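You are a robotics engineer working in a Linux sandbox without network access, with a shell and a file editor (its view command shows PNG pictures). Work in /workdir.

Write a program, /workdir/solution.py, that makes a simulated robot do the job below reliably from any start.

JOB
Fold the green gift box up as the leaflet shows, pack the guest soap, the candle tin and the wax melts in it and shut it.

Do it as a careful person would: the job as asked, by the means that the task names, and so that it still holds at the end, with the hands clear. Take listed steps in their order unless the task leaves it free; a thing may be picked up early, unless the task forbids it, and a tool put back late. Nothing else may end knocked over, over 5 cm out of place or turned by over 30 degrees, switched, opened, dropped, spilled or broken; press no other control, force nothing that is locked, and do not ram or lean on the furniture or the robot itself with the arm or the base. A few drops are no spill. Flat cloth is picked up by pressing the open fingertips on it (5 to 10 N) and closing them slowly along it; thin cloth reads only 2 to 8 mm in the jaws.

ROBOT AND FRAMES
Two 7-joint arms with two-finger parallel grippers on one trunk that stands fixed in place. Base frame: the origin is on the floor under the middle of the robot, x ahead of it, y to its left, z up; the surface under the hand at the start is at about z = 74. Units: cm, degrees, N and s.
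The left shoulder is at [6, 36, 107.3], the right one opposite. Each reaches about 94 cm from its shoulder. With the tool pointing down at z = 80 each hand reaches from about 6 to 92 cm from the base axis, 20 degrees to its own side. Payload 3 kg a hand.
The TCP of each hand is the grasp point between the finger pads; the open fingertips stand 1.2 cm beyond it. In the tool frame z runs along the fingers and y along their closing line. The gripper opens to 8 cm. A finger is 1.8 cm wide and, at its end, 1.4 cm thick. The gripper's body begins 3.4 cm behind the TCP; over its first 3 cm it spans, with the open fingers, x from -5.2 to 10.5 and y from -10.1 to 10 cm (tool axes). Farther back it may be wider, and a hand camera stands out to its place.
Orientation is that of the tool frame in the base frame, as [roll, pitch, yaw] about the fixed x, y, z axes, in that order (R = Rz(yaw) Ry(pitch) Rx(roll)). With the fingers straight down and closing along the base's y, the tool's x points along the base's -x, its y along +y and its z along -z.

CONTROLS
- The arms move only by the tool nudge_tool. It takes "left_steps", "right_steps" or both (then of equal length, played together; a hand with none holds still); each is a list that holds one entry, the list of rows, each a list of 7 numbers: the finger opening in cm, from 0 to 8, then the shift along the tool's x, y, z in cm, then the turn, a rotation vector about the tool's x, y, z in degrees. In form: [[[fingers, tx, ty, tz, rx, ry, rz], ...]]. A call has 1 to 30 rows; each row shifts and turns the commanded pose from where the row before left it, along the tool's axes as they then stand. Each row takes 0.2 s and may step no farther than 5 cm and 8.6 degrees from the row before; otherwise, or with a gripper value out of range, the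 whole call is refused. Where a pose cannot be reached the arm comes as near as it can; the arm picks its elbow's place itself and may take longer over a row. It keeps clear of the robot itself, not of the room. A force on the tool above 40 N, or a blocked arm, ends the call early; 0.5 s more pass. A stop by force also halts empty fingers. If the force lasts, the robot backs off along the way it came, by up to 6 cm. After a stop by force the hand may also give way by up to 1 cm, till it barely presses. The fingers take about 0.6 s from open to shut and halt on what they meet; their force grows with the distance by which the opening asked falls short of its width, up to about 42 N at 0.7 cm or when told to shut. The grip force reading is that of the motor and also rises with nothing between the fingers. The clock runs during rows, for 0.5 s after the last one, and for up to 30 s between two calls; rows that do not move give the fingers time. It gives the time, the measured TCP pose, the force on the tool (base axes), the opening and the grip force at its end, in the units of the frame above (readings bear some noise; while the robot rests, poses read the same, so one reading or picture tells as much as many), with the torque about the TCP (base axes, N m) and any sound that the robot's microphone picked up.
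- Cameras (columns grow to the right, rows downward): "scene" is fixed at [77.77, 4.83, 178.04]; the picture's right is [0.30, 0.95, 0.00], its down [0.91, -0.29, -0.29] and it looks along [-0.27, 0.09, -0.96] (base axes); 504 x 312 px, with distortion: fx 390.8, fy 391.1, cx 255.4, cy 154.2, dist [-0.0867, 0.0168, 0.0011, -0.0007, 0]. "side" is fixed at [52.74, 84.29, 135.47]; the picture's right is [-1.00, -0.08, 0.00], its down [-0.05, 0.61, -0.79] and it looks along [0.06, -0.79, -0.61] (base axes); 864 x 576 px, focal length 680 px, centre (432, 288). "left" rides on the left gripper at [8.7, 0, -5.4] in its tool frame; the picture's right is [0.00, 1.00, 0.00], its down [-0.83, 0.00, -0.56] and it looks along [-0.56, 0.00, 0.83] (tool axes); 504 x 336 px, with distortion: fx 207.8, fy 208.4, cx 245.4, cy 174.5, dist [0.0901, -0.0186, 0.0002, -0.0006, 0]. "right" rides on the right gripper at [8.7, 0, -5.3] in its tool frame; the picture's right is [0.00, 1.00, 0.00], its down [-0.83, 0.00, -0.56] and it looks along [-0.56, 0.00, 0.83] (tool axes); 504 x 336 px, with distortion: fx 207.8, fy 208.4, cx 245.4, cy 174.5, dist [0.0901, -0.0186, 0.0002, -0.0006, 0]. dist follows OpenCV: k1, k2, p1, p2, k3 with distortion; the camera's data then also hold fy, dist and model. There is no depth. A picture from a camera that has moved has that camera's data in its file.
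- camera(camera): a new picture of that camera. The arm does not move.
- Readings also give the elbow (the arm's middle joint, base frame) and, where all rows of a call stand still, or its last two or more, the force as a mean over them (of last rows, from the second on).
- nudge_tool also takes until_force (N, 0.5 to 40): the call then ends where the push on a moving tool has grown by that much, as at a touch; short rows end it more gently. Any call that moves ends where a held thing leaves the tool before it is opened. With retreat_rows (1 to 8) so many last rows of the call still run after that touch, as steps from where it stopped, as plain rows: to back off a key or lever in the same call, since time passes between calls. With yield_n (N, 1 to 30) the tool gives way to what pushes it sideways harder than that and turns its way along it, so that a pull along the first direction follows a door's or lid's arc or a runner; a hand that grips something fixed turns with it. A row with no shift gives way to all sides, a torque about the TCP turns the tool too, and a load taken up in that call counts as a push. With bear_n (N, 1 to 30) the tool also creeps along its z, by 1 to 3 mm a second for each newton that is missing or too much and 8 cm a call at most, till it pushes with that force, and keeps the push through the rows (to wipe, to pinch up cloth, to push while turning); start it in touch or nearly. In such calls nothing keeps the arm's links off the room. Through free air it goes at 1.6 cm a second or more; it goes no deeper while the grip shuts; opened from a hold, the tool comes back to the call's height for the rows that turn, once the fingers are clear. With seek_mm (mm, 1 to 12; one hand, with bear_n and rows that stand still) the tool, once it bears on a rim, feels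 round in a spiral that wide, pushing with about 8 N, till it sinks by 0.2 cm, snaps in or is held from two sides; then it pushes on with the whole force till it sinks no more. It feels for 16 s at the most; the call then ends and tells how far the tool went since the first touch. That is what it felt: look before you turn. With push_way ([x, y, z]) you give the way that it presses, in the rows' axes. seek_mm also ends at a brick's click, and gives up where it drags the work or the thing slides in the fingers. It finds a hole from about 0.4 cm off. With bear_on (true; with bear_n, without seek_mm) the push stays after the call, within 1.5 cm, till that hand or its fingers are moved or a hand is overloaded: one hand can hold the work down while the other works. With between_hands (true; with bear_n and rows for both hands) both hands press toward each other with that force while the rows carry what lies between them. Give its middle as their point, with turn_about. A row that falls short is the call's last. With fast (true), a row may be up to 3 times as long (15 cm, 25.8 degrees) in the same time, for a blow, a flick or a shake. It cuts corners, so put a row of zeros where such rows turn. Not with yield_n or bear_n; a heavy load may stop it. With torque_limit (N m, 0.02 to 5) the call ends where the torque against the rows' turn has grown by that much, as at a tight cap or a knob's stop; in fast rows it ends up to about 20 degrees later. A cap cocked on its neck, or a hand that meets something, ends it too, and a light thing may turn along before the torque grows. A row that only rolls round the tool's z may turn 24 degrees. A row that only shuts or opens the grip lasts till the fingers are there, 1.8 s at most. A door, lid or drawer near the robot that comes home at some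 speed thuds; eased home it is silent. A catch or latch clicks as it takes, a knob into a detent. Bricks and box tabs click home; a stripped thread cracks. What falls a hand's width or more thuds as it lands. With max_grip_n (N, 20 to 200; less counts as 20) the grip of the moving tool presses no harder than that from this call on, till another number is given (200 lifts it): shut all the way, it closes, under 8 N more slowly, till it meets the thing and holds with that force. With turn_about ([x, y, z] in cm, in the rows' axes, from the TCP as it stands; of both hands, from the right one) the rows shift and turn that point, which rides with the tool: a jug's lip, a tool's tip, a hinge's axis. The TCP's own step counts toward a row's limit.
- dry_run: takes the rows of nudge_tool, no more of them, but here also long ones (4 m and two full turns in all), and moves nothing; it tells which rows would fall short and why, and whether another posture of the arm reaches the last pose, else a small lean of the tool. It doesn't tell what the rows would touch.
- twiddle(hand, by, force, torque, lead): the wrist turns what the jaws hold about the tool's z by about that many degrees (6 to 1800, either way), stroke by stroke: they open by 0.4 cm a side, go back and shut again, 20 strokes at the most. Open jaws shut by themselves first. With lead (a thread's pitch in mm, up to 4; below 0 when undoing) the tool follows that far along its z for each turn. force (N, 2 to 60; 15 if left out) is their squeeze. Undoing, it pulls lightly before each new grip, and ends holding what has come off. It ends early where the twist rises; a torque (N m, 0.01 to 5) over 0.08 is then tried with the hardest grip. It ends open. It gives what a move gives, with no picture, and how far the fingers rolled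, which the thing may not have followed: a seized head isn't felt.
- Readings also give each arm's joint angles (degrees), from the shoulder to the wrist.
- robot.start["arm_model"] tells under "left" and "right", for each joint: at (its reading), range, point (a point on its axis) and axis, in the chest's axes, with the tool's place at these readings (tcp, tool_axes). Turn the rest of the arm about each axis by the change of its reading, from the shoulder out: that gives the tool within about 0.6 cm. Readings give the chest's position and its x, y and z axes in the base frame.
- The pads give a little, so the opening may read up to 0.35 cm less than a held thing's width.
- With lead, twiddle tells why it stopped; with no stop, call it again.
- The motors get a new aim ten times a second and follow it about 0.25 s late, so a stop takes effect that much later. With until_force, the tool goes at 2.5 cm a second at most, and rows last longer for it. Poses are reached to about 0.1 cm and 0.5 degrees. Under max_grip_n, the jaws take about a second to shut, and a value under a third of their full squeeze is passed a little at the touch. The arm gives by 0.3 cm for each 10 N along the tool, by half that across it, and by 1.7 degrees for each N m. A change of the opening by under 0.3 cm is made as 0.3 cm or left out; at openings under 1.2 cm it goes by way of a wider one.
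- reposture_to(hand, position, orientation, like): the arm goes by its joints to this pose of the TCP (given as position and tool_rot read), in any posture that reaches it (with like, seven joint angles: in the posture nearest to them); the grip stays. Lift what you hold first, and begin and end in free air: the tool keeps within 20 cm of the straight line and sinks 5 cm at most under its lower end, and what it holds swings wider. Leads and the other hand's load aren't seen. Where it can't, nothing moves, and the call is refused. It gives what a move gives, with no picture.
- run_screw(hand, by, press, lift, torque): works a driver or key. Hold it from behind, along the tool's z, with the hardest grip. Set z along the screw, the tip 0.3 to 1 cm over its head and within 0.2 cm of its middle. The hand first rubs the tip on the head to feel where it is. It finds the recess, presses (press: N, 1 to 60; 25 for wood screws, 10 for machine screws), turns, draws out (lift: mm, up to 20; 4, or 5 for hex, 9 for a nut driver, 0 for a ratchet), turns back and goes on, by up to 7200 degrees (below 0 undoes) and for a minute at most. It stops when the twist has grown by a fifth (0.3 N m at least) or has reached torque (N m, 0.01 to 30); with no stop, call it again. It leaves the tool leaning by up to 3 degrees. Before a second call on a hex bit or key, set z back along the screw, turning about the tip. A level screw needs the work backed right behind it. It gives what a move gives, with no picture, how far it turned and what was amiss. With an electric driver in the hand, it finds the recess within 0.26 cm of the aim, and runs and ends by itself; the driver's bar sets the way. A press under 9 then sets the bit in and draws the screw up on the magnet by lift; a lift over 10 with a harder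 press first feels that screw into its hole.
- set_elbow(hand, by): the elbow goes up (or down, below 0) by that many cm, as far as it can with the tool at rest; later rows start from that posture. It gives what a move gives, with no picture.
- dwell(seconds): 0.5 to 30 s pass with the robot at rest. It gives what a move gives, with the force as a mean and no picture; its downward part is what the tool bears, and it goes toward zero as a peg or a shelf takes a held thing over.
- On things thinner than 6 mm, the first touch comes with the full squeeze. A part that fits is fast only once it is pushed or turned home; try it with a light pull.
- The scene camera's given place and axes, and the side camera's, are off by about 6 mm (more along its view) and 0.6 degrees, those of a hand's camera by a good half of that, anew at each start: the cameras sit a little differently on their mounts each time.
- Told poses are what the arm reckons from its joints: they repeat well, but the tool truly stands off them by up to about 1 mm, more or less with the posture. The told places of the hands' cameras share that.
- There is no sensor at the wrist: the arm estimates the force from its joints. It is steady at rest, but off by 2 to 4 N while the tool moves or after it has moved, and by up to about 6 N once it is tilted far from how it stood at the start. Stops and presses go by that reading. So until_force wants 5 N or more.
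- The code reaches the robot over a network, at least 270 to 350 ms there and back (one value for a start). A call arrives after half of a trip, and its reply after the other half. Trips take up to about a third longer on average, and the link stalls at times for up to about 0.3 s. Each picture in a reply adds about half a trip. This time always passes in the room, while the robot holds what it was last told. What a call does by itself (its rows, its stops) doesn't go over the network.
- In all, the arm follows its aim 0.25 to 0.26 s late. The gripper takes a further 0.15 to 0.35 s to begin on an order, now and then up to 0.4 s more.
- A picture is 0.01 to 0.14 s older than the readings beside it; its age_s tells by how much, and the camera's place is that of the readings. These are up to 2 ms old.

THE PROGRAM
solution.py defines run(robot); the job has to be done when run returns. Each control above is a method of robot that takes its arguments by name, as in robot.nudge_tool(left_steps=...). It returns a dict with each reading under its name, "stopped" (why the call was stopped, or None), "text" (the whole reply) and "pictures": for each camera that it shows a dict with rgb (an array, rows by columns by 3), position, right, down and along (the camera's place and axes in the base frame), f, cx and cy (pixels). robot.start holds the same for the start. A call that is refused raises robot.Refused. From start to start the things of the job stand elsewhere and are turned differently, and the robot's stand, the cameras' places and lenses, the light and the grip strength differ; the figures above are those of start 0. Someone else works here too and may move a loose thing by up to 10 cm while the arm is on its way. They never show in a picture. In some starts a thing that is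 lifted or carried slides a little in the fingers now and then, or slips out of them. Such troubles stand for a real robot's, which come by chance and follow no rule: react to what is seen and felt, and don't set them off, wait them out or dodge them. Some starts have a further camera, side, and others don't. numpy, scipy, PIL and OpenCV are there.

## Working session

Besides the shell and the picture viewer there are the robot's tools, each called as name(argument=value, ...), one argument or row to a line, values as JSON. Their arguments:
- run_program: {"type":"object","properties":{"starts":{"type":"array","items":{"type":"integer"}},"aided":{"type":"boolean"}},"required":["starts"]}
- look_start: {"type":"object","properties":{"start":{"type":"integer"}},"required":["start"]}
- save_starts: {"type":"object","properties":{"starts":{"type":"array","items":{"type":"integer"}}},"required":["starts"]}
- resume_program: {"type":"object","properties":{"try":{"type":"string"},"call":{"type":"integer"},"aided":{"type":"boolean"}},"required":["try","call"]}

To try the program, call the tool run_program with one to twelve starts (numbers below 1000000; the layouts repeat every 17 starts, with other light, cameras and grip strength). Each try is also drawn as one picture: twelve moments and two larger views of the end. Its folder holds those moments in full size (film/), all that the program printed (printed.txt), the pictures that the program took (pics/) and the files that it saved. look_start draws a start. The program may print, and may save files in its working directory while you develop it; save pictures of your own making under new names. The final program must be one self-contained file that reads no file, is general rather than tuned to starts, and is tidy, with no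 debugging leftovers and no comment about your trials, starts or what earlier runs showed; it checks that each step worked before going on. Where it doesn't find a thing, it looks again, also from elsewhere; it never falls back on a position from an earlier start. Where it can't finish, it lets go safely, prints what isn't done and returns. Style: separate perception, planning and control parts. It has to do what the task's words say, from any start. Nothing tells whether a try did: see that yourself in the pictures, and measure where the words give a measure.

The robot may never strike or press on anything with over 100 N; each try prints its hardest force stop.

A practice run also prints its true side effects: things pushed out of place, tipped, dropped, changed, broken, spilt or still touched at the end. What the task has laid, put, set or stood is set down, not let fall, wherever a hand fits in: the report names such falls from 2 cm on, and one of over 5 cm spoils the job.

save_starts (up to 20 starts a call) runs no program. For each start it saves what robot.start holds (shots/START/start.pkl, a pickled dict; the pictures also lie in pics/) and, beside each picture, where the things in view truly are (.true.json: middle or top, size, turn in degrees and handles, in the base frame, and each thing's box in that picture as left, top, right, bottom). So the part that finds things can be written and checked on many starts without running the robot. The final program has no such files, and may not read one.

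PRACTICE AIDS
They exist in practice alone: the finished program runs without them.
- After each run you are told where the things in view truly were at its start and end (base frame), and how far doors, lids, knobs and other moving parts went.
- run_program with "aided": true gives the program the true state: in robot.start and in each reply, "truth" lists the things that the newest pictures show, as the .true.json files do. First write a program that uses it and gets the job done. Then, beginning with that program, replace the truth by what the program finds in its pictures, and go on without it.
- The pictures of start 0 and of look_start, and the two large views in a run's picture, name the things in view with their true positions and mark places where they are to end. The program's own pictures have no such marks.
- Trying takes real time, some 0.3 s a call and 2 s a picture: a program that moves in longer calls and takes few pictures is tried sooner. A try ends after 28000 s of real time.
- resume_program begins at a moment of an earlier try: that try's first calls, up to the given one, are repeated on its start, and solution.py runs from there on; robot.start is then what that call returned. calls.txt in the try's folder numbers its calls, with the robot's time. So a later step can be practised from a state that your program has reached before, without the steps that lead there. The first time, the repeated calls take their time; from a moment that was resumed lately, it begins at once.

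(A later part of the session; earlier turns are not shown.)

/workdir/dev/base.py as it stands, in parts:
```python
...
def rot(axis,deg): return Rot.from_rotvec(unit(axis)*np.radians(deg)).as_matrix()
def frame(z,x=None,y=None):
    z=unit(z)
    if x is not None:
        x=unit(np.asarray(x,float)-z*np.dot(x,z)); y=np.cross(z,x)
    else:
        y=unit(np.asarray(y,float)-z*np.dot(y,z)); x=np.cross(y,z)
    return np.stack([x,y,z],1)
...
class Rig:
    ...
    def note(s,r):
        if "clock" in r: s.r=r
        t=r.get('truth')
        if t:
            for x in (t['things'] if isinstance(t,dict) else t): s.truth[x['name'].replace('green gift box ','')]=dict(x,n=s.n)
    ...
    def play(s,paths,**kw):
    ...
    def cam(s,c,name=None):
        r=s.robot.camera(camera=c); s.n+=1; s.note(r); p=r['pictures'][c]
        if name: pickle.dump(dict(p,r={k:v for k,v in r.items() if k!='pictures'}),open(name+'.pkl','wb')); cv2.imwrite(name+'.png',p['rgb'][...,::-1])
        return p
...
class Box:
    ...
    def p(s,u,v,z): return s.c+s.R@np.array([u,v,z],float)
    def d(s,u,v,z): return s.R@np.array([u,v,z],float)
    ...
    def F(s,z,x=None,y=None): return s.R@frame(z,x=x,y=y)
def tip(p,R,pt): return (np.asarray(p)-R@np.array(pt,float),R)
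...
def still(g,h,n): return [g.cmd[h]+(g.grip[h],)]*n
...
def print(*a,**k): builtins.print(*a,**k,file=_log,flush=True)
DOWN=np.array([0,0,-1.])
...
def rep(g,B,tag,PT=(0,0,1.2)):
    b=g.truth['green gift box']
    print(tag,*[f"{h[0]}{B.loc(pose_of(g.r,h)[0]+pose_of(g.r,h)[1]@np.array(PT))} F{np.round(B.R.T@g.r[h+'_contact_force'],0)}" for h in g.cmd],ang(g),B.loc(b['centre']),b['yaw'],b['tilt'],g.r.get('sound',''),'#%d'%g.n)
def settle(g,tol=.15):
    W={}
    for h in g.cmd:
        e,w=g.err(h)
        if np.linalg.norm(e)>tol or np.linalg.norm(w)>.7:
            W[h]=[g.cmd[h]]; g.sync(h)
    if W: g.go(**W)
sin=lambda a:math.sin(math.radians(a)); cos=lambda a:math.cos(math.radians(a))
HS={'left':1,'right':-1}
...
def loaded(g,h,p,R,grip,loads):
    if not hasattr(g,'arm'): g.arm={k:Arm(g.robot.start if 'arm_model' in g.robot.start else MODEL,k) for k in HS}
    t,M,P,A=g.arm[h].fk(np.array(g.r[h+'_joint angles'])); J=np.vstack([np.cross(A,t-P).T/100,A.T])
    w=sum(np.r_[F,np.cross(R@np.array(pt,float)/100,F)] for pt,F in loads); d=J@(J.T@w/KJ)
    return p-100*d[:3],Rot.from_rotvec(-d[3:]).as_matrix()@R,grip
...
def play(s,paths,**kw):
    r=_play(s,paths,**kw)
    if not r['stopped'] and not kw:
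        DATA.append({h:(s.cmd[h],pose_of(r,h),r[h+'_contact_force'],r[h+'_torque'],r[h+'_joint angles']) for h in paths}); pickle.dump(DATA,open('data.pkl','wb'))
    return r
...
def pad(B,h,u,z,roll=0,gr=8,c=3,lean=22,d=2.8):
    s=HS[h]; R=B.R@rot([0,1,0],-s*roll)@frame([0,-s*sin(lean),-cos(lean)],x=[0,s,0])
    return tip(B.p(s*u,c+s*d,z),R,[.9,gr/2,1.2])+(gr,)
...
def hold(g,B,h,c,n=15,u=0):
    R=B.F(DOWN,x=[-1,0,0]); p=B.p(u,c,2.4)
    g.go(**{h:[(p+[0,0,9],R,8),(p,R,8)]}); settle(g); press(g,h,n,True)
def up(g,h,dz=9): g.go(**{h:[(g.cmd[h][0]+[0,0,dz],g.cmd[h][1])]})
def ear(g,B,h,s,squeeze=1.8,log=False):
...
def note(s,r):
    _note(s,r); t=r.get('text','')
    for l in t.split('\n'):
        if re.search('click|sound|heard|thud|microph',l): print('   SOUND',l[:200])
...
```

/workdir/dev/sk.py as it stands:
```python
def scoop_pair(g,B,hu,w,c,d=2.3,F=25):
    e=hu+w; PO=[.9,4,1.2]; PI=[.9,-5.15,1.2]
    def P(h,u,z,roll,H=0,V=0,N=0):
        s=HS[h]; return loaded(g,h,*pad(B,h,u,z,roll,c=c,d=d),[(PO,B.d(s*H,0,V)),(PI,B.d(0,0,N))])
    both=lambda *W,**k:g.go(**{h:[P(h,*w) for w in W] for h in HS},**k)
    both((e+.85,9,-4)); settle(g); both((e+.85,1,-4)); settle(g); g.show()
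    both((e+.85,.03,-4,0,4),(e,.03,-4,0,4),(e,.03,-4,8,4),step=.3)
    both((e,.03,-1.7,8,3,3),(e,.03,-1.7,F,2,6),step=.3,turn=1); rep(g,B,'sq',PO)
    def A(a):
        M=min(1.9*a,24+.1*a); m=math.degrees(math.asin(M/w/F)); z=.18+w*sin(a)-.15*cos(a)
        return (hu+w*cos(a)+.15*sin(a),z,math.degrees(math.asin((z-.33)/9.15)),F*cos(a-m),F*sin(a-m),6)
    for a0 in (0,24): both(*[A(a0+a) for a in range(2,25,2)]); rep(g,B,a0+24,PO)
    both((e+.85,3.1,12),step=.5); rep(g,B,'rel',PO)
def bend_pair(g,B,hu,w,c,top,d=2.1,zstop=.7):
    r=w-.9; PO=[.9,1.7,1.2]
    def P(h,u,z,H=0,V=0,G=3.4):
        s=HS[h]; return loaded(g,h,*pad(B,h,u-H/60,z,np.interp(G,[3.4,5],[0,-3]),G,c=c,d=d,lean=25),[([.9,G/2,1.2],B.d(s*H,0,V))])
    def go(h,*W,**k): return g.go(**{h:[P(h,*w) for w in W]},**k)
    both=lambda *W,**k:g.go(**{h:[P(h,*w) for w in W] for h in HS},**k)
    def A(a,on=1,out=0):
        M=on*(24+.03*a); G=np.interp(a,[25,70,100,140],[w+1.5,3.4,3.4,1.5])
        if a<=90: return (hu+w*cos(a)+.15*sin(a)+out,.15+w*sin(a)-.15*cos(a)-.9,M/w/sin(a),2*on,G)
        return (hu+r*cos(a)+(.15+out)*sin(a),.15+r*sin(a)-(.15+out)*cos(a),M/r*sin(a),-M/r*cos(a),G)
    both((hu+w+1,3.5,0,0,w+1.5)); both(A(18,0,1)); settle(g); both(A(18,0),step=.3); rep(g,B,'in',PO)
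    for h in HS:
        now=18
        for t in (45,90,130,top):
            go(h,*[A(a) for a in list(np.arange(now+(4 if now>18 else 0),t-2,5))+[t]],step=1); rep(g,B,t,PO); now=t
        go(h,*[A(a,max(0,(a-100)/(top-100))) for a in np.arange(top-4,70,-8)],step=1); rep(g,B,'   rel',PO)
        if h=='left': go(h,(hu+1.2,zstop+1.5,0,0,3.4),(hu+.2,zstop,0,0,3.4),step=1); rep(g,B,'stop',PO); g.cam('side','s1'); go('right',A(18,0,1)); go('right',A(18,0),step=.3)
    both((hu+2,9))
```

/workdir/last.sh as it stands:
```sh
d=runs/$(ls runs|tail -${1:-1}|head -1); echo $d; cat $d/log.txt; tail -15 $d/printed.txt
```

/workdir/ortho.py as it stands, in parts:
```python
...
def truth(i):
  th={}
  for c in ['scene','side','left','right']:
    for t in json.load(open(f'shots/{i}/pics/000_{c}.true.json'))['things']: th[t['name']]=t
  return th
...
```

```bash
cd /workdir; python - <<'E'
s=open('dev/sk.py').read()
i=s.index('def bend_pair')
s=s[:i]+'''def bend_pair(g,B,hu,w,c,top,M0,n=18,d=2.1):
    r=w-.9; PO=[.9,1.7,1.2]
    def P(h,u,z,H=0,V=0,G=3.4):
        s=HS[h]; return loaded(g,h,*pad(B,h,u-H/60,z,np.interp(G,[3.4,5],[0,-3]),G,c=c,d=d,lean=25),[([.9,G/2,1.2],B.d(s*H,0,V))])
    def go(h,*W,**k): return g.go(**{h:[P(h,*w) for w in W]},**k)
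    both=lambda *W,**k:g.go(**{h:[P(h,*w) for w in W] for h in HS},**k)
    def A(a,on=1,out=0):
        M=on*np.interp(a,[20,60],[24,M0]); G=np.interp(a,[25,70,100,140],[w+1.5,3.4,3.4,1.5])
        if a<=90: return (hu+w*cos(a)+.15*sin(a)+out,.15+w*sin(a)-.15*cos(a)-.9,M/w/sin(a),2*on,G)
        return (hu+r*cos(a)+(.15+out)*sin(a),.15+r*sin(a)-(.15+out)*cos(a),M/r*sin(a),-M/r*cos(a),G)
    both((hu+w+1,3.5,0,0,w+1.5),A(18,0,1)); settle(g); both(A(18,0),step=.3); rep(g,B,'in',PO)
    for h in HS:
        go(h,*[A(a) for a in list(np.arange(18,top-2,5))+[top]],step=1); rep(g,B,top,PO)
        g.play({h:still(g,h,6)},bear_n=n,push_way=(g.cmd[h][1].T@DOWN).tolist(),bear_on=True); rep(g,B,'pressed',PO)
    both(*[A(a,0) for a in np.arange(top,65,-8)],(hu+2.2,9),step=1); rep(g,B,'   rel',PO)
def ears(g):
    B=Box(g); g.go(left=[(B.p(0,22,14),g.cmd['left'][1])],right=[(B.p(0,-14,14),g.cmd['right'][1])])
    hold(g,B,'right',-11)
    ear(g,B,'left',-1,1.2); B=Box(g); ear(g,B,'left',1,1.2)
    up(g,'right'); g.go(right=[(B.p(0,-22,14),g.cmd['right'][1])]); B=Box(g); hold(g,B,'left',12.5)
    ear(g,B,'right',-1,1.2); B=Box(g); ear(g,B,'right',1,1.2)
    g.go(right=[(B.p(0,-25,14),g.cmd['right'][1])])
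def front(g):
    B=Box(g); h='right'
    up(g,'left',7); hold(g,B,'left',9,22); rep(g,B,'held')
    G=6.0; PT=[0,-G/2,1.2]
    def P(v,z,L,H=0,V=0):
        R=B.F([0,sin(L),-cos(L)],x=[-1,0,0]); return loaded(g,h,*tip(B.p(0,v,z),R,PT),G,[(PT,B.d(0,-H,-V))])
    def rp(t): rep(g,B,t,PT)
    g.go(right=[P(-23,12,4),P(-20,8,4),P(-20,1,4)]); settle(g)
    g.go(right=[P(-20,.08,4,0,-4),P(-19.1,.08,4,0,-4),P(-19.1,.08,4,16,-3)],step=.3); rp('sq')
    def A(a,F=17):
        c=min(a/2,14); b=a-c; T=min(5,a*.18)
        v=-13.65-.66*cos(b)-4.79*cos(a); z=.12+.66*sin(b)+4.79*sin(a)
        return P(v,z,4,F*cos(a)+T*sin(a),-F*sin(a)+T*cos(a))
    g.go(right=[A(a) for a in range(3,61,3)]); rp(60)
    g.go(right=[P(-20,5,4)],step=.5); rp('rel')
    g.go(right=[P(-20,.7,14),P(-18.3,.7,14)],step=1)
    g.go(right=[P(*w) for w in ((-17.3,1.4,18),(-16,2.8,22),(-14.5,4.3,22),(-13,5.5,22),(-11,6.8,22),(-8.7,7.5,22))],step=.5); rp('up')
    g.go(right=[P(-15,7.5,22)],step=1); rp('rel')
    B=Box(g); up(g,'left',9); R=B.F([0,-sin(12),-cos(12)],x=[0,1,0])
    g.go(left=[tip(B.p(0,8.8,9),R,[0,0,1.2]),tip(B.p(0,8.8,6.3),R,[0,0,1.2])]); settle(g)
    g.go(left=[tip(B.p(0,8.8,z),R,[0,0,1.2])+(G,) for z,G in ((5.5,8),(5.2,7.5),(4.9,7),(4.5,7))],step=.2)
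    g.play({'left':still(g,'left',6)},bear_n=15,push_way=(R.T@DOWN).tolist(),bear_on=True); rep(g,B,'held')
    def P(v,z,L,G=5.3):
        R=B.F([0,sin(L),-cos(L)],x=[-1,0,0]); return tip(B.p(0,v,z),R,[0,G/2,1.2])+(G,)
    g.go(right=[P(-17,12,12),P(-17.5,7.2,12)]); settle(g)
    g.go(right=[P(*w) for w in ((-10,7.5,12),(-8,7.6,12),(-6.3,7.3,12),(-5.2,6.4,12),(-4.5,5.3,12),(-4.4,4.5,12),(-4.9,3.2,10,4.2))],step=.6); rep(g,B,'rolled')
def tabs(g):
    B=Box(g); h='right'; R=B.F(DOWN,x=[-1,0,0])
    def Q(z,G): return tip(B.p(0,-8.83,z),R,[0,-max(G,.96)/2,1.2])+(G,)
    def rp(t): rep(g,B,t); print('     ',g.r['right_grip_width'],g.r['right_grip_force'])
    def bear(n): return g.play({h:still(g,h,8)},bear_n=n)
    g.go(right=[Q(2,4),Q(1.2,3.6)],step=.5); bear(26); rp('pre')
    g.go(right=[Q(1.4,3.6)],step=.3); rp('lift')
    g.go(right=[Q(1.4,G) for G in (3.3,3,2.7,2.4,2.1,1.8,1.5,1.3,0,0,0)]); rp('shut')
    g.go(right=[Q(1.4,1.3)]*3+[Q(1,1.3)]); bear(26); rp('press')
    g.go(right=[Q(1.4,1.3)]); g.go(right=[tip(B.p(0,-8.3,1.4),R,[0,0,1.2])+(8,)]*3); rep(g,B,'open')
'''
s=s.replace("    for a0 in (0,24): both(*[A(a0+a) for a in range(2,25,2)]); rep(g,B,a0+24,PO)","    both(*[A(a) for a in range(2,49,2)]); rep(g,B,48,PO)").replace("both((e+.85,3.1,12),step=.5)","both((e+.85,w*.74,12),step=.5)")
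open('dev/sk.py','w').write(s)
E
cat > dev/e4.py <<'E'
def run(robot):
    g=Rig(robot); B=Box(g)
    bend_pair(g,B,7.71,4.19,23.3,165,16,14); B=Box(g)
    g.go(left=[pad(B,'left',13,12,c=23)],right=[pad(B,'right',13,12,c=-2)]); g.go(left=[pad(B,'left',13,12,c=-2)])
    scoop_pair(g,B,8.15,5,-2,F=23); B=Box(g); bend_pair(g,B,8.15,5,-2,135,20,20); g.cam('side','s1')
    ears(g); g.cam('side','s2'); front(g); tabs(g); g.cam('side','s3')
E
cat dev/base.py dev/sk.py dev/e4.py > solution.py
```

```text
(no output)
```

resume_program(
  try="046_start6",
  call=17,
  aided=true,
)

```text
start 6: the program ran to its end; ended at 263 s after 92 calls; force stops 1, the hardest at 40 N; side effects: gift set right back ear is still touched; gift set left back ear is still touched; picture: runs/049_start6/film.png
truly, at the start (base frame, cm): green gift box middle [58.0, -5.0, 74.1], turned -2.0 degrees; guest soap middle [44.0, -22.3, 75.1], turned -26.0 degrees; green gift box inside top [58.0, -4.8, 74.3], turned -2.0 degrees; candle tin middle [64.4, -35.8, 75.1], turned -15.0 degrees; wax melts middle [46.7, -32.6, 75.0], turned 111.0 degrees; green gift box back wall middle [58.5, 6.2, 74.1], turned to -0.0 degrees (shut 90.0, open 0.0); green gift box right back ear middle [69.1, 5.7, 74.1], turned to 0.0 degrees (shut 90.0, open 0.0); green gift box right side middle [68.7, -5.4, 74.1], turned to -0.0 degrees (shut 90.0, open 0.0); green gift box lid middle [58.9, 16.8, 74.1], turned to 0.0 degrees (shut 90.0, open 0.0); green gift box left back ear middle [47.8, 6.6, 74.1], turned to 0.0 degrees (shut 90.0, open 0.0); green gift box right lid wing middle [68.6, 16.7, 74.1], turned to 0.0 degrees (shut 90.0, open 0.0); green gift box left side middle [47.4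, -4.5, 74.1], turned to -0.0 degrees (shut 90.0, open 0.0); green gift box left lid wing middle [49.3, 17.6, 74.1], turned to 0.0 degrees (shut 90.0, open 0.0); green gift box front wall middle [57.5, -16.2, 74.1], turned to -0.0 degrees (shut 90.0, open 0.0); gift box leaflet middle [89.5, 11.9, 87.3], turned -103.0 degrees; green gift box right front ear middle [68.2, -16.7, 74.1], turned to -0.0 degrees (shut 90.0, open 0.0)
truly, at the end (base frame, cm): green gift box middle [50.7, 4.3, 74.1], turned 7.0 degrees; guest soap middle [43.9, -22.3, 75.1], turned -25.0 degrees; green gift box inside top [50.7, 4.5, 74.3], turned 7.0 degrees; candle tin middle [64.4, -35.8, 75.1], turned -15.0 degrees; wax melts middle [46.7, -32.6, 75.0], turned 111.0 degrees; green gift box front wall middle [52.1, -6.7, 74.2], turned to 0.0 degrees (shut 90.0, open 0.0); green gift box right front ear middle [57.1, -3.3, 76.8], turned to 88.0 degrees (shut 90.0, open 0.0); green gift box left front ear middle [46.2, -4.7, 77.0], turned to 88.6 degrees (shut 90.0, open 0.0); green gift box wall top middle [52.4, -9.6, 74.2], turned to 0.6 degrees (shut 90.0, open 0.0); green gift box right back ear middle [55.1, 13.3, 76.8], turned to 89.9 degrees (shut 90.0, open 0.0); green gift box back wall middle [49.3, 15.4, 74.2], turned to 0.0 degrees (shut 90.0, open 0.0); green gift box left back ear middle [44.0, 11.8, 77.0], turned to 91.8 degrees (shut 90.0, open 0.0); green gift box inner wall middle [52.8, -12.3, 74.2], turned to -0.7 degrees (shut 90.0, open 0.0); green gift box right side middle [58.9, 5.4, 76.7], turned to 86.1 degrees (shut 90.0, open 0.0); green gift box left side middle [42.3, 3.3, 76.6], turned to 82.1 degrees (shut 90.0, open 0.0); green gift box lid middle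 [48.0, 26.0, 74.2], turned to -0.0 degrees (shut 90.0, open 0.0)
truly, parts that move: green gift box back wall turns from 90 (shut) to 0 (open) degrees: -0 at the start, -0 to -0 on the way, 0 at the end; green gift box right back ear turns from 90 (shut) to 0 (open) degrees: 0 at the start, -31.1 to 166.7 on the way, 89.9 at the end; green gift box right side turns from 90 (shut) to 0 (open) degrees: -0 at the start, -0 to 148.5 on the way, 86.1 at the end; green gift box lid turns from 90 (shut) to 0 (open) degrees: 0 at the start, 0 to 0 on the way, -0 at the end; green gift box left back ear turns from 90 (shut) to 0 (open) degrees: 0 at the start, -7.5 to 167.4 on the way, 91.8 at the end; green gift box right lid wing turns from 90 (shut) to 0 (open) degrees: 0 at the start, 0 to 172 on the way, 103.2 at the end; green gift box left side turns from 90 (shut) to 0 (open) degrees: -0 at the start, -0 to 140.9 on the way, 82.1 at the end; green gift box left lid wing turns from 90 (shut) to 0 (open) degrees: 0 at the start, 0 to 172 on the way, 95.5 at the end
```

```bash
cd /workdir; sh last.sh | cut -c1-220
```

```text
runs/049_start6
in l[10.52 25.42  0.41] F[-1.  1.  1.] r[-10.62  21.17   0.47] F[-0.  2. -2.] LLW=22 RLW=21 [-0.1  0.   0.2] 1.0 0  #2
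165 l[ 5.41 25.39  1.18] F[-1.  0.  5.] r[-10.67  21.2    0.49] F[-2.  1. -1.] LLW=23 LS=1 RLW=163 [0.  0.1 0.2] 2.0 0  #4
pressed l[ 5.33 25.39  0.7 ] F[-2.  0. 14.] r[-10.63  21.2    0.47] F[-2.  1. -2.] LLW=23 LS=1 RLW=172 [0.1 0.1 0.2] 2.0 0  #5
165 l[ 5.65 25.45  0.7 ] F[ 5.  1. 14.] r[-5.36 21.06  1.19] F[-0.  1.  4.] LLW=164 LS=1 RLW=172 RS=1 [1.2  0.08 0.2 ] 3.0 0  #7
pressed l[ 5.63 25.45  0.7 ] F[ 5.  1. 13.] r[-5.23 21.05  0.71] F[-0. -1. 15.] LLW=172 LS=1 RLW=172 RS=1 [1.1  0.08 0.2 ] 3.0 0  #8
   rel l[ 9.97 25.4   8.36] F[ 0. -1.  1.] r[-10.14  21.12   8.13] F[1. 2. 0.] LLW=96 LS=1 RLW=103 RS=1 [1.1  0.08 0.2 ] 4.0 0  #9
 t=76.1 call 15 | l e[-0.03 -0.04 -0.15] 0.4d F[-1.1 -0.2  1.4] g7.97 | r e[-0.08 -0.1  -0.06] 0.4d F[-1.1  1.2  0. ] g8.0
sq l[13.12  0.36  0.09] F[23.  1. 12.] r[-13.05  -4.59   0.08] F[-19.  -2.  -1.] LLW=96? LS=1 RLW=103 [-0.01 -0.1   0.1 ] 4.0 0  #17
STOP stopped in row 23 (left hand): the force on the tool passed its limit at 40 N (the readings are from after the
48 l[11.78  0.49  3.26] F[ 0. -1.  3.] r[-11.98  -4.7    3.51] F[-0.  2.  0.] LLW=96? LS=17 RLW=103 RS=14 [-0.31 -0.08  0.1 ] 5.0 0  #18
rel l[13.94  0.26  3.6 ] F[-1. -1.  1.] r[-13.99  -4.32   3.74] F[ 3.  1. -2.] LLW=96? LS=17 RLW=103 RS=14 [-0.31 -0.08  0.2 ] 5.0 0  #19
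in l[11.43  0.08  0.66] F[ 1. -1.  1.] r[-11.44  -4.11   0.7 ] F[-1.  2. -2.] LLW=96? LS=17 RLW=103 RS=14 [-0.1   0.01  0.2 ] 5.0 0  #21
135 l[5.91 0.1  3.06] F[ 2. -1.  5.] r[-11.66  -4.17   0.77] F[-5.  1. -0.] LLW=96? LS=19 RLW=103 RS=135 [-0.4   0.03  0.1 ] 5.0 0  #22
pressed l[6.11 0.08 2.34] F[ 1. -1. 16.] r[-11.66  -4.17   0.78] F[-5.  1. -1.] LLW=96? LS=19 RBE=-7 RFE=-7 RLW=103 RS=141 [-0.4   0.03  0.1 ] 5.0 0  #23
135 l[6.27 0.2  1.96] F[ 3.  2. 20.] r[-6.08 -4.11  3.38] F[-2.  2.  5.] LLW=96? LS=133 RBE=-29 RFE=-29 RLW=103 RS=148 [0.01 0.1  0.1 ] 6.0 0  #24
pressed l[6.26 0.21 1.95] F[ 3.  2. 19.] r[-6.05 -4.12  2.62] F[-3.  2. 16.] LBE=-8 LFE=-7 LLW=96? LS=141 RBE=-31 RFE=-29 RLW=103 RS=148 [0.01 0.1  0.1 ] 6.0 0  #25
   rel l[10.17  0.15  7.62] F[-1. -0.  2.] r[-10.3   -4.15   8.26] F[ 0.  2. -1.] LLW=96? LS=76 RBE=-10 RFE=-13 RLW=103 RS=82 [0.  0.  0.2] 7.0 0  #26
left back ear in l[-8.19  5.17  3.59] F[-0. -0.  1.] r[  0.05 -11.01   0.32] F[-2.  0. 15.] LBE=135 LLW=96 LS=72 RBE=-10 RFE=-13 RLW=103? RS=82 [0.01 0.1  0.1 ] 7.0 0  #35
left back ear sq l[-7.8   5.13  3.53] F[-2. -1.  1.] r[  0.01 -10.97   0.34] F[-3. -0. 15.] LBE=167 LLW=96 LS=88 RBE=-10 RFE=-13 RLW=103? RS=82 [0.01 0.1  0.1 ] 7.0 0  #36
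1.25 1.0
left back ear rel l[-8.71 11.19  9.5 ] F[-0.  0.  1.] r[  0.01 -10.97   0.34] F[-2. -0. 14.] LBE=91 LLW=96 LS=75 RBE=-10? RFE=-13 RLW=103? RS=82 [0.01 0.1  0.1 ] 7.0 0  #38
right back ear in l[7.95 5.12 3.47] F[-1. -0.  1.] r[  0.   -11.07   0.34] F[-2.  0. 15.] LBE=91 LLW=96? LS=75 RBE=137 RFE=-13 RLW=103 RS=82 [0.  0.  0.1] 7.0 0  #41
right back ear sq l[7.64 5.17 3.52] F[ 0. -1.  2.] r[  0.01 -11.07   0.34] F[-2. -0. 15.] LBE=91 LLW=96? LS=75 RBE=167 RFE=-13 RLW=103 RS=91 [0.  0.  0.1] 7.0 0  #42
1.25 0.7
right back ear rel l[ 8.58 11.2   9.39] F[-1.  1.  1.] r[  0.01 -11.07   0.34] F[-2. -0. 14.] LBE=91 LLW=96? LS=75 RBE=89 RFE=-13 RLW=103 RS=85 [0.  0.  0.1] 7.0 0  #44
left front ear in l[-0.02 12.53  0.36] F[-1.  2. 14.] r[-8.08 -5.25  3.51] F[ 1.  1. -1.] LBE=91 LFE=135 LLW=96 LS=73 RBE=89 RFE=-13? RLW=103 RS=85? [ 0.09 -0.11  0.1 ] 7.0 0  #53
left front ear sq l[-0.02 12.53  0.36] F[-1.  3. 14.] r[-7.7  -5.24  3.5 ] F[-1.  2. -1.] LBE=91 LFE=168 LLW=96 LS=89 RBE=89 RFE=-13? RLW=103 RS=85? [ 0.09 -0.11  0.1 ] 7.0 0  #54
1.22 0.6
left front ear rel l[-0.02 12.53  0.36] F[-1.  3. 15.] r[ -8.68 -11.21   9.48] F[ 1.  2. -0.] LBE=91 LFE=89 LLW=96 LS=75 RBE=89 RFE=-13? RLW=103 RS=85? [ 0.09 -0.11  0.1 ] 7.0 0  #56
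right front ear in l[-0.1  12.64  0.36] F[-1.  3. 14.] r[ 8.12 -5.2   3.51] F[ 1. -0.  1.] LBE=91 LFE=89 LLW=96 LS=75? RBE=89 RFE=138 RLW=103 RS=83 [0.  0.  0.1] 7.0 0  #59
right front ear sq l[-0.1  12.64  0.36] F[-1.  3. 14.] r[ 7.79 -5.23  3.55] F[2. 0. 1.] LBE=91 LFE=89 LLW=96 LS=75? RBE=89 RFE=167 RLW=103 RS=89 [0.  0.  0.1] 7.0 0  #60
1.22 0.8
right front ear rel l[-0.1  12.64  0.36] F[-1.  3. 14.] r[  8.69 -11.17   9.54] F[-0.  1. -2.] LBE=91 LFE=89? LLW=96 LS=75? RBE=89 RFE=88 RLW=103 RS=85 [0.  0.  0.1] 7.0 0  #62
held l[-0.07  9.    0.33] F[-6.  5. 21.] r[  0.05 -24.56  12.92] F[ 2.  0. -0.] LBE=91 LFE=89? LLW=96 LS=75 RBE=89 RFE=88 RLW=103 RS=85 [-0.1   0.01  0.1 ] 7.0 0  #69
sq l[-0.03  5.97  0.33] F[-6.  6. 21.] r[  0.05 -18.97   0.14] F[  1. -11.   0.] LBE=91 LFE=89 LLW=96? LS=75 RBE=89 RFE=88 RLW=103? RS=85 [0.  0.  0.1] 7.0 0  #71
60 l[0.04 6.02 0.36] F[-5.  6. 21.] r[ -0.26 -16.07   4.58] F[1. 0. 0.] FW=1 IW=-1 LBE=91 LFE=89 LLW=96? LS=75 RBE=89 RFE=88 RLW=103? RS=85 [0.01 0.1  0.1 ] 7.0 0  #72
rel l[0.05 6.01 0.36] F[-5.  6. 21.] r[  0.06 -20.05   5.02] F[1. 1. 2.] FW=1 IW=-1 LBE=91 LFE=89 LLW=96? LS=75 RBE=89 RFE=88 RLW=103? RS=85 [0.01 0.1  0.1 ] 7.0 0  #73
up l[0.06 6.   0.35] F[-5.  5. 23.] r[ 0.04 -8.69  7.47] F[ 0. -0. -1.] FW=1 IW=-1 LBE=91 LFE=89 LLW=96? LS=75 RBE=89 RFE=88 RLW=103? RS=85 [ 0.1  -0.01  0.1 ] 7.0 0  #75
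rel l[0.06 6.   0.35] F[-5.  5. 22.] r[  0.04 -15.04   7.56] F[ 2.  2. -0.] FW=1 IW=-1 LBE=91 LFE=89 LLW=96? LS=75 RBE=89 RFE=88 RLW=103? RS=85 [ 0.1  -0.01  0.1 ] 7.0 0  #76
held l[0.12 8.74 5.03] F[-2.  1. 15.] r[ -0.06 -12.23   8.67] F[ 1.  2. -1.] FW=1 IW=-1 LBE=92 LFE=89 LLW=96? LS=82 RBE=89 RFE=88 RLW=103? RS=85 [-0.3   0.04  0.1 ] 7.0 0  #81
rolled l[0.11 8.71 5.07] F[-3. -0. 16.] r[ 0.07 -7.01  2.77] F[-0.  2. -0.] FW=1 IW=-1 LBE=92 LFE=89 LLW=96? LS=82 RBE=90 RFE=88 RLW=103? RS=86 [-0.2   0.02  0.1 ] 7.0 0  #83
pre l[0.28 8.72 5.08] F[-1. -1. 15.] r[ 0.05 -7.01  0.32] F[-9. -6. 26.] IW=-1 LBE=92 LFE=89 LLW=96? LS=82 RBE=90 RFE=88 RLW=103? RS=86 WT=1 [0.  0.  0.1] 7.0 0  #85
      3.62 0.0
lift l[0.29 8.72 5.07] F[-2.  0. 15.] r[ 0.03 -7.09  0.37] F[1. 2. 1.] IW=-1 LBE=92 LFE=89 LLW=96? LS=82 RBE=90 RFE=88 RLW=103? RS=86 WT=1 [0.  0.  0.1] 7.0 0  #86
      3.62 0.0
shut l[0.3  8.71 5.07] F[-2.  0. 15.] r[ 0.06 -8.39  0.37] F[1. 2. 1.] IW=-1 LBE=92 LFE=89 LLW=96? LS=82 RBE=90 RFE=88 RLW=103? RS=86 WT=1 [0.  0.  0.1] 7.0 0  #87
      0.0 27.1
press l[0.29 8.73 5.07] F[-1.  0. 15.] r[ 0.06 -8.22  0.33] F[-8. -3. 24.] IW=-1 LBE=92 LFE=89 LLW=96? LS=82 RBE=90 RFE=88 RLW=103? RS=86 WT=1 [0.  0.  0.1] 7.0 0  #89
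      1.31 0.1
open l[0.31 8.72 5.06] F[-2.  0. 15.] r[-0.02 -8.31  0.4 ] F[1. 1. 0.] IW=-1 LBE=92 LFE=89 LLW=96? LS=82 RBE=90 RFE=88 RLW=103? RS=86 WT=1 [0.  0.  0.1] 7.0 0  #91
```

```bash
cd /workdir; cat >> dev/sk.py <<'E'
class Edge:
    "a flap: point on its hinge, outward way, camera side, width, lean"
    def __init__(s,g,B,h,at,o,t,w,lean=0):
        s.g,s.h,s.w,s.lean=g,h,w,lean; s.at=B.p(*at,0); s.o=B.d(*o,0); s.t=B.d(*t,0); s.s=np.sign(np.cross(DOWN,s.t)@s.o)
    def P(s,x,z,roll=0,G=8,H=0,V=0,N=0):
        R=rot(np.cross(s.o,-DOWN),roll)@frame(DOWN*cos(s.lean)-s.t*sin(s.lean),x=s.t); k=.9*(s.lean>0)
        PO=[k,s.s*G/2,1.2]; PI=[k,-s.s*(G/2+1.15),1.2]
        return loaded(s.g,s.h,*tip(s.at+s.o*(x-H/60*(G<8))-DOWN*z,R,PO),G,[(PO,s.o*H-DOWN*V),(PI,-DOWN*N)])
def scoop(g,B,E,F=23,top=44):
    both=lambda f,**k:g.go(**{e.h:[e.P(*w) for w in f(e.w)] for e in E},**k)
    both(lambda w:[(w+.85,9,-4)]); settle(g); both(lambda w:[(w+.85,1,-4)]); settle(g)
    both(lambda w:[(w+.85,.03,-4,8,0,4),(w,.03,-4,8,0,4),(w,.03,-4,8,8,4)],step=.3)
    both(lambda w:[(w,.03,-1.7,8,8,3,3),(w,.03,-1.7,8,F,2,6)],step=.3,turn=1); rep(g,B,'sq')
    def A(w,a):
        M=min(1.9*a,25); f=np.interp(a,[24,44],[F,F-5]); m=math.degrees(math.asin(M/w/f)); z=.18+w*sin(a)-.15*cos(a)
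        return (w*cos(a)+.15*sin(a),z,math.degrees(math.asin((z-.33)/9.15)),8,f*cos(a-m),f*sin(a-m),6)
    for a0 in (0,22): both(lambda w:[A(w,a0+a) for a in range(2,23,2)]); rep(g,B,a0+22)
    both(lambda w:[(w+.85,w*.7,12),(w+.85,8,0)],step=.8); rep(g,B,'rel')
def bend(g,B,e,top,M0,n=14,hold=0):
    w=e.w; r=w-.9; h=e.h
    def A(a,on=1,out=0):
        M=on*np.interp(a,[20,60],[24,M0]); G=np.interp(a,[25,70,100,140],[w+1.5,3.4,3.4,1.5]); roll=np.interp(G,[3.4,5],[0,-3])
        if a<=90: return e.P(w*cos(a)+.15*sin(a)+out,.15+w*sin(a)-.15*cos(a)-.9,roll,G,M/w/sin(a),2*on)
        return e.P(r*cos(a)+(.15+out)*sin(a),.15+r*sin(a)-(.15+out)*cos(a),roll,G,M/r*sin(a),-M/r*cos(a))
    g.go(**{h:[e.P(w+1,7,0,w+1.5),A(18,0,1)]}); settle(g)
    g.go(**{h:[A(18,0)]+[A(a) for a in list(np.arange(18,top-2,5))+[top]]},step=1); rep(g,B,top)
    if n: g.play({h:still(g,h,6)},bear_n=n,push_way=(g.cmd[h][1].T@DOWN).tolist(),bear_on=True); rep(g,B,'pressed')
    if hold: g.n+=1; g.note(g.robot.dwell(seconds=hold))
    g.go(**{h:[A(a,0) for a in np.arange(top,55,-8)]+[e.P(3,9,0,3.4)]},step=1); rep(g,B,'rel')
def front(g):
    B=Box(g); h='right'
    hold(g,B,'left',9,20); rep(g,B,'held')
    def P(v,z,L,G=6.):
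        R=B.F([0,sin(L),-cos(L)],x=[-1,0,0]); return tip(B.p(0,v,z),R,[0,-G/2,1.2])+(G,)
    def rp(t): rep(g,B,t,[0,-3,1.2])
    g.go(right=[P(-20,8,14),P(-20,.6,14)]); settle(g)
    g.go(right=[P(*w) for w in ((-18.3,.6,14),(-17.3,1.4,18),(-16,2.8,22),(-14.5,4.3,22),(-13,5.5,22),(-11,6.8,22),(-8.7,7.5,22))],step=.5); rp('up')
    g.go(right=[P(-15,7.5,22)],step=1); rp('rel')
    B=Box(g); up(g,'left',9); R=B.F([0,-sin(12),-cos(12)],x=[0,1,0])
    g.go(left=[tip(B.p(0,8.8,9),R,[0,0,1.2]),tip(B.p(0,8.8,6.3),R,[0,0,1.2])]); settle(g)
    g.go(left=[tip(B.p(0,8.8,z),R,[0,0,1.2])+(G,) for z,G in ((5.5,8),(5.2,7.5),(4.9,7),(4.5,7))],step=.2)
    g.play({'left':still(g,'left',6)},bear_n=15,push_way=(R.T@DOWN).tolist(),bear_on=True); rep(g,B,'held')
    def P(v,z,L,G=5.3):
        R=B.F([0,sin(L),-cos(L)],x=[-1,0,0]); return tip(B.p(0,v,z),R,[0,G/2,1.2])+(G,)
    g.go(right=[P(-17,12,12),P(-17.5,7.2,12)]); settle(g)
    g.go(right=[P(*w) for w in ((-10,7.5,12),(-8,7.6,12),(-6.3,7.3,12),(-5.2,6.4,12),(-4.5,5.3,12),(-4.4,4.5,12),(-4.9,3.2,10,4.2))],step=.6); rep(g,B,'rolled')
def tabs(g):
    B=Box(g); h='right'; R=B.F(DOWN,x=[-1,0,0])
    def Q(z,G): return tip(B.p(0,-8.83,z),R,[0,-max(G,.96)/2,1.2])+(G,)
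    def rp(t): rep(g,B,t); print('     ',g.r['right_grip_width'],g.r['right_grip_force'])
    def bear(n): return g.play({h:still(g,h,8)},bear_n=n)
    g.go(right=[Q(2,4),Q(1.2,3.6)],step=.5); bear(26); rp('pre')
    g.go(right=[Q(1.4,3.6)],step=.3); rp('lift')
    g.go(right=[Q(1.4,G) for G in (3.3,3,2.7,2.4,2.1,1.8,1.5,1.3,0,0,0)]); rp('shut')
    g.go(right=[Q(1.4,1.3)]*3+[Q(1,1.3)]); bear(26); rp('press')
    g.go(right=[Q(1.4,1.3)]); g.go(right=[tip(B.p(0,-8.3,1.4),R,[0,0,1.2])+(8,)]*3); rep(g,B,'open')
E
cat > dev/e4.py <<'E'
def run(robot):
    g=Rig(robot); B=Box(g); up(g,'left',10)
    E=[Edge(g,B,'left',(0,29.96),(0,1),(-1,0),4.14),Edge(g,B,'right',(0,-14.1),(0,-1),(-1,0),5.0)]
    scoop(g,B,E,23); g.cam('side','s1')
    front(g); tabs(g); g.cam('side','s2')
    B=Box(g); g.go(right=[tip(B.p(0,-8.35,1.4),g.cmd['right'][1],[0,0,1.2])+(.6,)]*4); up(g,'left',6)
    bend(g,B,Edge(g,B,'left',(0,29.96),(0,1),(-1,0),4.14),165,16,14,20); g.cam('side','s3')
E
cat dev/base.py dev/sk.py dev/e4.py > solution.py; sed -n '79,83p' runs/049_start6/calls.txt
```

```text
79 191.9 s nudge_tool
80 193.7 s nudge_tool
81 194.0 s camera
82 195.4 s nudge_tool
83 197.3 s nudge_tool
```

resume_program(
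  try="049_start6",
  call=80,
  aided=true,
)

```text
start 6: the program ran to its end; ended at 315 s after 43 calls; force stops 2, the hardest at 77 N; side effects: none; picture: runs/050_start6/film.png
truly, at the start (base frame, cm): green gift box middle [58.0, -5.0, 74.1], turned -2.0 degrees; guest soap middle [44.0, -22.3, 75.1], turned -26.0 degrees; green gift box inside top [58.0, -4.8, 74.3], turned -2.0 degrees; candle tin middle [64.4, -35.8, 75.1], turned -15.0 degrees; wax melts middle [46.7, -32.6, 75.0], turned 111.0 degrees; green gift box back wall middle [58.5, 6.2, 74.1], turned to -0.0 degrees (shut 90.0, open 0.0); green gift box right back ear middle [69.1, 5.7, 74.1], turned to 0.0 degrees (shut 90.0, open 0.0); green gift box right side middle [68.7, -5.4, 74.1], turned to -0.0 degrees (shut 90.0, open 0.0); green gift box lid middle [58.9, 16.8, 74.1], turned to 0.0 degrees (shut 90.0, open 0.0); green gift box left back ear middle [47.8, 6.6, 74.1], turned to 0.0 degrees (shut 90.0, open 0.0); green gift box right lid wing middle [68.6, 16.7, 74.1], turned to 0.0 degrees (shut 90.0, open 0.0); green gift box left side middle [47.4, -4.5, 74.1], turned to -0.0 degrees (shut 90.0, open 0.0); green gift box left lid wing middle [49.3, 17.6, 74.1], turned to 0.0 degrees (shut 90.0, open 0.0); green gift box front wall middle [57.5, -16.2, 74.1], turned to -0.0 degrees (shut 90.0, open 0.0); gift box leaflet middle [89.5, 11.9, 87.3], turned -103.0 degrees; green gift box right front ear middle [68.2, -16.7, 74.1], turned to -0.0 degrees (shut 90.0, open 0.0)
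truly, at the end (base frame, cm): green gift box middle [50.8, 3.1, 74.2], turned 7.0 degrees; guest soap middle [43.9, -22.3, 75.1], turned -25.0 degrees; green gift box inside top [50.8, 3.3, 74.3], turned 7.0 degrees; candle tin middle [64.4, -35.8, 75.1], turned -15.0 degrees; wax melts middle [46.7, -32.6, 75.0], turned 111.0 degrees; green gift box front wall middle [52.2, -8.0, 74.2], turned to -0.0 degrees (shut 90.0, open 0.0); green gift box right front ear middle [57.3, -4.6, 76.9], turned to 87.8 degrees (shut 90.0, open 0.0); green gift box left front ear middle [46.0, -6.0, 77.3], turned to 88.4 degrees (shut 90.0, open 0.0); green gift box wall top middle [52.6, -10.8, 74.2], turned to 0.4 degrees (shut 90.0, open 0.0); green gift box lid flap middle [46.8, 34.8, 74.5], turned to 11.0 degrees (shut 90.0, open 0.0); green gift box inner wall middle [52.9, -13.6, 74.2], turned to -0.3 degrees (shut 90.0, open 0.0); green gift box right side middle [59.1, 4.1, 76.7], turned to 85.2 degrees (shut 90.0, open 0.0); green gift box left side middle [42.1, 2.0, 76.6], turned to 76.7 degrees (shut 90.0, open 0.0); green gift box lid middle [48.1, 24.7, 74.1], turned to 0.0 degrees (shut 90.0, open 0.0); green gift box right lid wing middle [55.2, 26.0, 76.0], turned to 103.2 degrees (shut 90.0, open 0.0); green gift box left lid wing middle [40.6, 24.1, 76.1], turned to 95.5 degrees (shut 90.0, open 0.0)
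truly, parts that move: green gift box back wall turns from 90 (shut) to 0 (open) degrees: -0 at the start, -0 to -0 on the way, 0 at the end; green gift box right back ear turns from 90 (shut) to 0 (open) degrees: 0 at the start, -31.1 to 166.7 on the way, 89.1 at the end; green gift box right side turns from 90 (shut) to 0 (open) degrees: -0 at the start, -0 to 148.5 on the way, 85.2 at the end; green gift box lid turns from 90 (shut) to 0 (open) degrees: 0 at the start, -0.1 to 0 on the way, 0 at the end; green gift box left back ear turns from 90 (shut) to 0 (open) degrees: 0 at the start, -7.5 to 167.4 on the way, 90.7 at the end; green gift box right lid wing turns from 90 (shut) to 0 (open) degrees: 0 at the start, 0 to 172 on the way, 103.2 at the end; green gift box left side turns from 90 (shut) to 0 (open) degrees: -0 at the start, -0 to 140.9 on the way, 76.7 at the end; green gift box left lid wing turns from 90 (shut) to 0 (open) degrees: 0 at the start, 0 to 172 on the way, 95.5 at the end
```

```bash
cd /workdir; sh last.sh | cut -c1-220
```

```text
runs/050_start6
sq l[-0.13 30.03  0.23] F[-1. 17.  7.] r[ -0.17 -15.14   0.21] F[  1. -19.   6.] LBE=91? LFE=89 LLW=96 LS=75 RBE=89? RFE=88 RLW=103 RS=85 [-0.11 -0.09  0.2 ] 7.0 0  #6
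22 l[-0.23 29.87  1.05] F[ 1. 17.  4.] r[ -0.21 -14.76   1.28] F[  3. -16.   6.] IW=11 LBE=91? LFE=89 LLW=96 LS=75 LF=21 RBE=89? RFE=88 RLW=103 RS=85 WT=11 [-0.1   0.01  0.2 ] 7.0 0  #7
44 l[-0.15 28.9   1.85] F[-0.  6.  3.] r[ -0.25 -13.59   2.12] F[ 2. -3.  6.] LBE=91? LFE=88 LLW=96 LS=75 LF=11 RBE=89? RFE=88 RLW=103 RS=85 [-0.1   0.01  0.2 ] 7.0 0  #8
rel l[ 0.   31.    8.04] F[-1.  2.  0.] r[ -0.04 -16.07   7.95] F[ 0.  1. -1.] LBE=91? LFE=88 LLW=96 LS=75 LF=11 RBE=89? RFE=88 RLW=103 RS=85 [-0.2   0.02  0.2 ] 7.0 0  #9
held l[0.12 9.05 0.33] F[-6.  4. 20.] r[  0.15 -16.06   7.96] F[-1.  1. -0.] LBE=91 LFE=88 LLW=96? LS=75 LF=11? RBE=89 RFE=88 RLW=103? RS=85 [0.  0.  0.1] 7.0 0  #13
up l[0.16 6.04 0.33] F[-6.  4. 20.] r[-0.02 -8.83  7.54] F[-1.  1.  0.] LBE=91 LFE=88 LLW=96? LS=75 LF=11? RBE=89 RFE=88 RLW=103? RS=85 [-0.01 -0.1   0.1 ] 7.0 0  #15
rel l[0.16 6.04 0.33] F[-5.  4. 20.] r[ -0.06 -15.04   7.63] F[-0.  1. -1.] LBE=91 LFE=88 LLW=96? LS=75 LF=11? RBE=89 RFE=88 RLW=103? RS=85 [-0.01 -0.1   0.1 ] 7.0 0  #16
held l[0.13 8.79 5.11] F[-4.  1. 15.] r[ -0.04 -12.22   8.64] F[-1.  1.  0.] LBE=91 LFE=88 LLW=96? LS=82 LF=11? RBE=89 RFE=88 RLW=103? RS=84 [0.  0.  0.1] 7.0 0  #21
rolled l[0.14 8.75 5.11] F[-3. -1. 15.] r[ 0.02 -7.02  2.65] F[1. 1. 1.] LBE=91 LFE=88 LLW=96? LS=83 LF=11? RBE=90 RFE=88 RLW=103? RS=84 [0.  0.  0.1] 7.0 0  #24
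pre l[0.12 8.76 5.12] F[-2. -0. 14.] r[ 0.02 -6.97  0.32] F[-10.  -6.  27.] LBE=91 LFE=88 LLW=96? LS=82 LF=11? RBE=90 RFE=88 RLW=103? RS=85 [0.  0.  0.1] 7.0 0  #26
      3.58 0.0
lift l[0.11 8.76 5.14] F[-4.  1. 16.] r[ 0.03 -6.97  0.35] F[1. 2. 2.] LBE=91 LFE=88 LLW=96? LS=82 LF=11? RBE=90 RFE=88 RLW=103? RS=85 [ 0.1  -0.01  0.1 ] 7.0 0  #27
      3.58 0.1
shut l[0.15 8.71 5.14] F[-4.  0. 16.] r[-0.04 -8.37  0.37] F[-1.  3.  3.] LBE=91 LFE=88 LLW=96? LS=82 LF=11? RBE=90 RFE=88 RLW=103? RS=85 [ 0.1  -0.01  0.1 ] 7.0 0  #28
      0.0 24.5
press l[0.13 8.72 5.14] F[-2.  0. 15.] r[-0.02 -8.37  0.35] F[-10.  -6.  26.] LBE=91 LFE=88 LLW=96? LS=82 LF=11? RBE=90 RFE=88 RLW=103? RS=85 [ 0.1  -0.01  0.1 ] 7.0 0  #30
      1.25 0.1
open l[0.15 8.72 5.13] F[-3. -0. 15.] r[ 0.03 -8.15  0.4 ] F[-0.  1.  1.] LBE=91 LFE=88 LLW=96? LS=82 LF=11? RBE=90 RFE=88 RLW=103? RS=85 [ 0.1  -0.01  0.1 ] 7.0 0  #32
STOP stopped in row 15 (left hand): the force on the tool passed its limit at 77 N (the readings are from after the
165 l[-0.09 26.1   1.1 ] F[-1.  2.  2.] r[-0.03 -8.35  1.41] F[-0.  1.  1.] LBE=91? LFE=88 LLW=96 LS=77 LF=11 RBE=89? RFE=88 RLW=103 RS=85 [-0.03 -1.1   0.2 ] 7.0 0  #39
pressed l[-0.09 26.12  0.34] F[-4.  3. 14.] r[-0.04 -8.36  1.42] F[0. 1. 1.] LBE=91? LFE=88 LLW=96 LS=77 LF=11 RBE=89? RFE=88 RLW=103 RS=85 [-0.03 -1.1   0.2 ] 7.0 0  #40
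rel l[-0.04 31.21  8.61] F[-0.  1. -0.] r[-0.02 -8.36  1.41] F[-1.  1.  1.] LBE=91? LFE=88 LLW=96 LS=77 LF=11 RBE=89? RFE=88 RLW=103 RS=85 [-0.03 -1.1   0.2 ] 7.0 0  #42
```

```bash
cd /workdir; python - <<'E'
s=open('dev/sk.py').read()
i=s.index('def scoop(g,B,E'); j=s.index('def bend(g,B,e')
s=s[:i]+'''def scoop(g,B,E,F=24):
    both=lambda f,**k:g.go(**{e.h:[e.P(*w) for w in f(e)] for e in E},**k)
    def along(a): return [np.dot(g.r[e.h+'_contact_force'],e.o*cos(a*e.k)-DOWN*sin(a*e.k)) for e in E]
    both(lambda e:[(e.w+.85,9,-4),(e.w+.85,3,-4)]); settle(g); both(lambda e:[(e.w+.85,1,-4)],step=1); settle(g)
    both(lambda e:[(e.w+.85,.03,-4,8,0,4),(e.w,.03,-4,8,0,4),(e.w,.03,-4,8,8,4)],step=.3)
    both(lambda e:[(e.w,.03,-1.7,8,8,3,3),(e.w,.03,-1.7,8,F,2,6)],step=.3,turn=1); rep(g,B,'sq')
    f=F+np.clip(F-np.mean(along(0)),-4,8); both(lambda e:[(e.w,.03,-1.7,8,f,2,6)]); rep(g,B,'sq %.1f'%f)
    def A(e,a):
        a*=e.k; w=e.w; M=min(1.9*a,25); m=math.degrees(math.asin(M/w/f)); z=.18+w*sin(a)-.15*cos(a)
        return (w*cos(a)+.15*sin(a),z,math.degrees(math.asin((z-.33)/9.15)),8,f*cos(a-m),f*sin(a-m),5)
    for a0 in (0,11,22,33):
        both(lambda e:[A(e,a0+a) for a in np.linspace(0,11,6)[1:]]); m=along(a0+11); rep(g,B,'%d %.1f %s'%(a0+11,f,np.round(m)))
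        f=np.clip(f+.7*(F-np.mean(m)-a0/10),F-8,F+9)
    both(lambda e:[(e.w+.85,e.w*sin(44*e.k),12),(e.w+.85,8,0)],step=.8); rep(g,B,'rel')
'''+s[j:]
s=s.replace("def __init__(s,g,B,h,at,o,t,w,lean=0):\n","def __init__(s,g,B,h,at,o,t,w,lean=0,k=1):\n        s.k=k\n")
s=s.replace("g.go(**{h:[e.P(w+1,7,0,w+1.5),A(18,0,1)]}); settle(g)","g.go(**{h:[e.P(w+1,9,0,w+1.5),e.P(w+1,3,0,w+1.5)]}); settle(g); g.go(**{h:[A(18,0,1)]},step=.7)")
open('dev/sk.py','w').write(s)
E
cat > dev/e4.py <<'E'
def run(robot):
    g=Rig(robot); B=Box(g); up(g,'left',10)
    E=[Edge(g,B,'left',(0,29.96),(0,1),(-1,0),4.14),Edge(g,B,'right',(0,-14.1),(0,-1),(-1,0),5.0,k=1.2)]
    scoop(g,B,E,24); g.cam('side','s1')
    if g.truth['inner wall']['now']<8: return
    front(g); tabs(g); g.cam('side','s2')
    B=Box(g); g.go(right=[tip(B.p(0,-8.35,1.4),g.cmd['right'][1],[0,0,1.2])+(.6,)]*4); up(g,'left',6)
    bend(g,B,Edge(g,B,'left',(0,29.96),(0,1),(-1,0),4.14),165,16,14,20); g.cam('side','s3')
E
cat dev/base.py dev/sk.py dev/e4.py > solution.py
```

```text
(no output)
```

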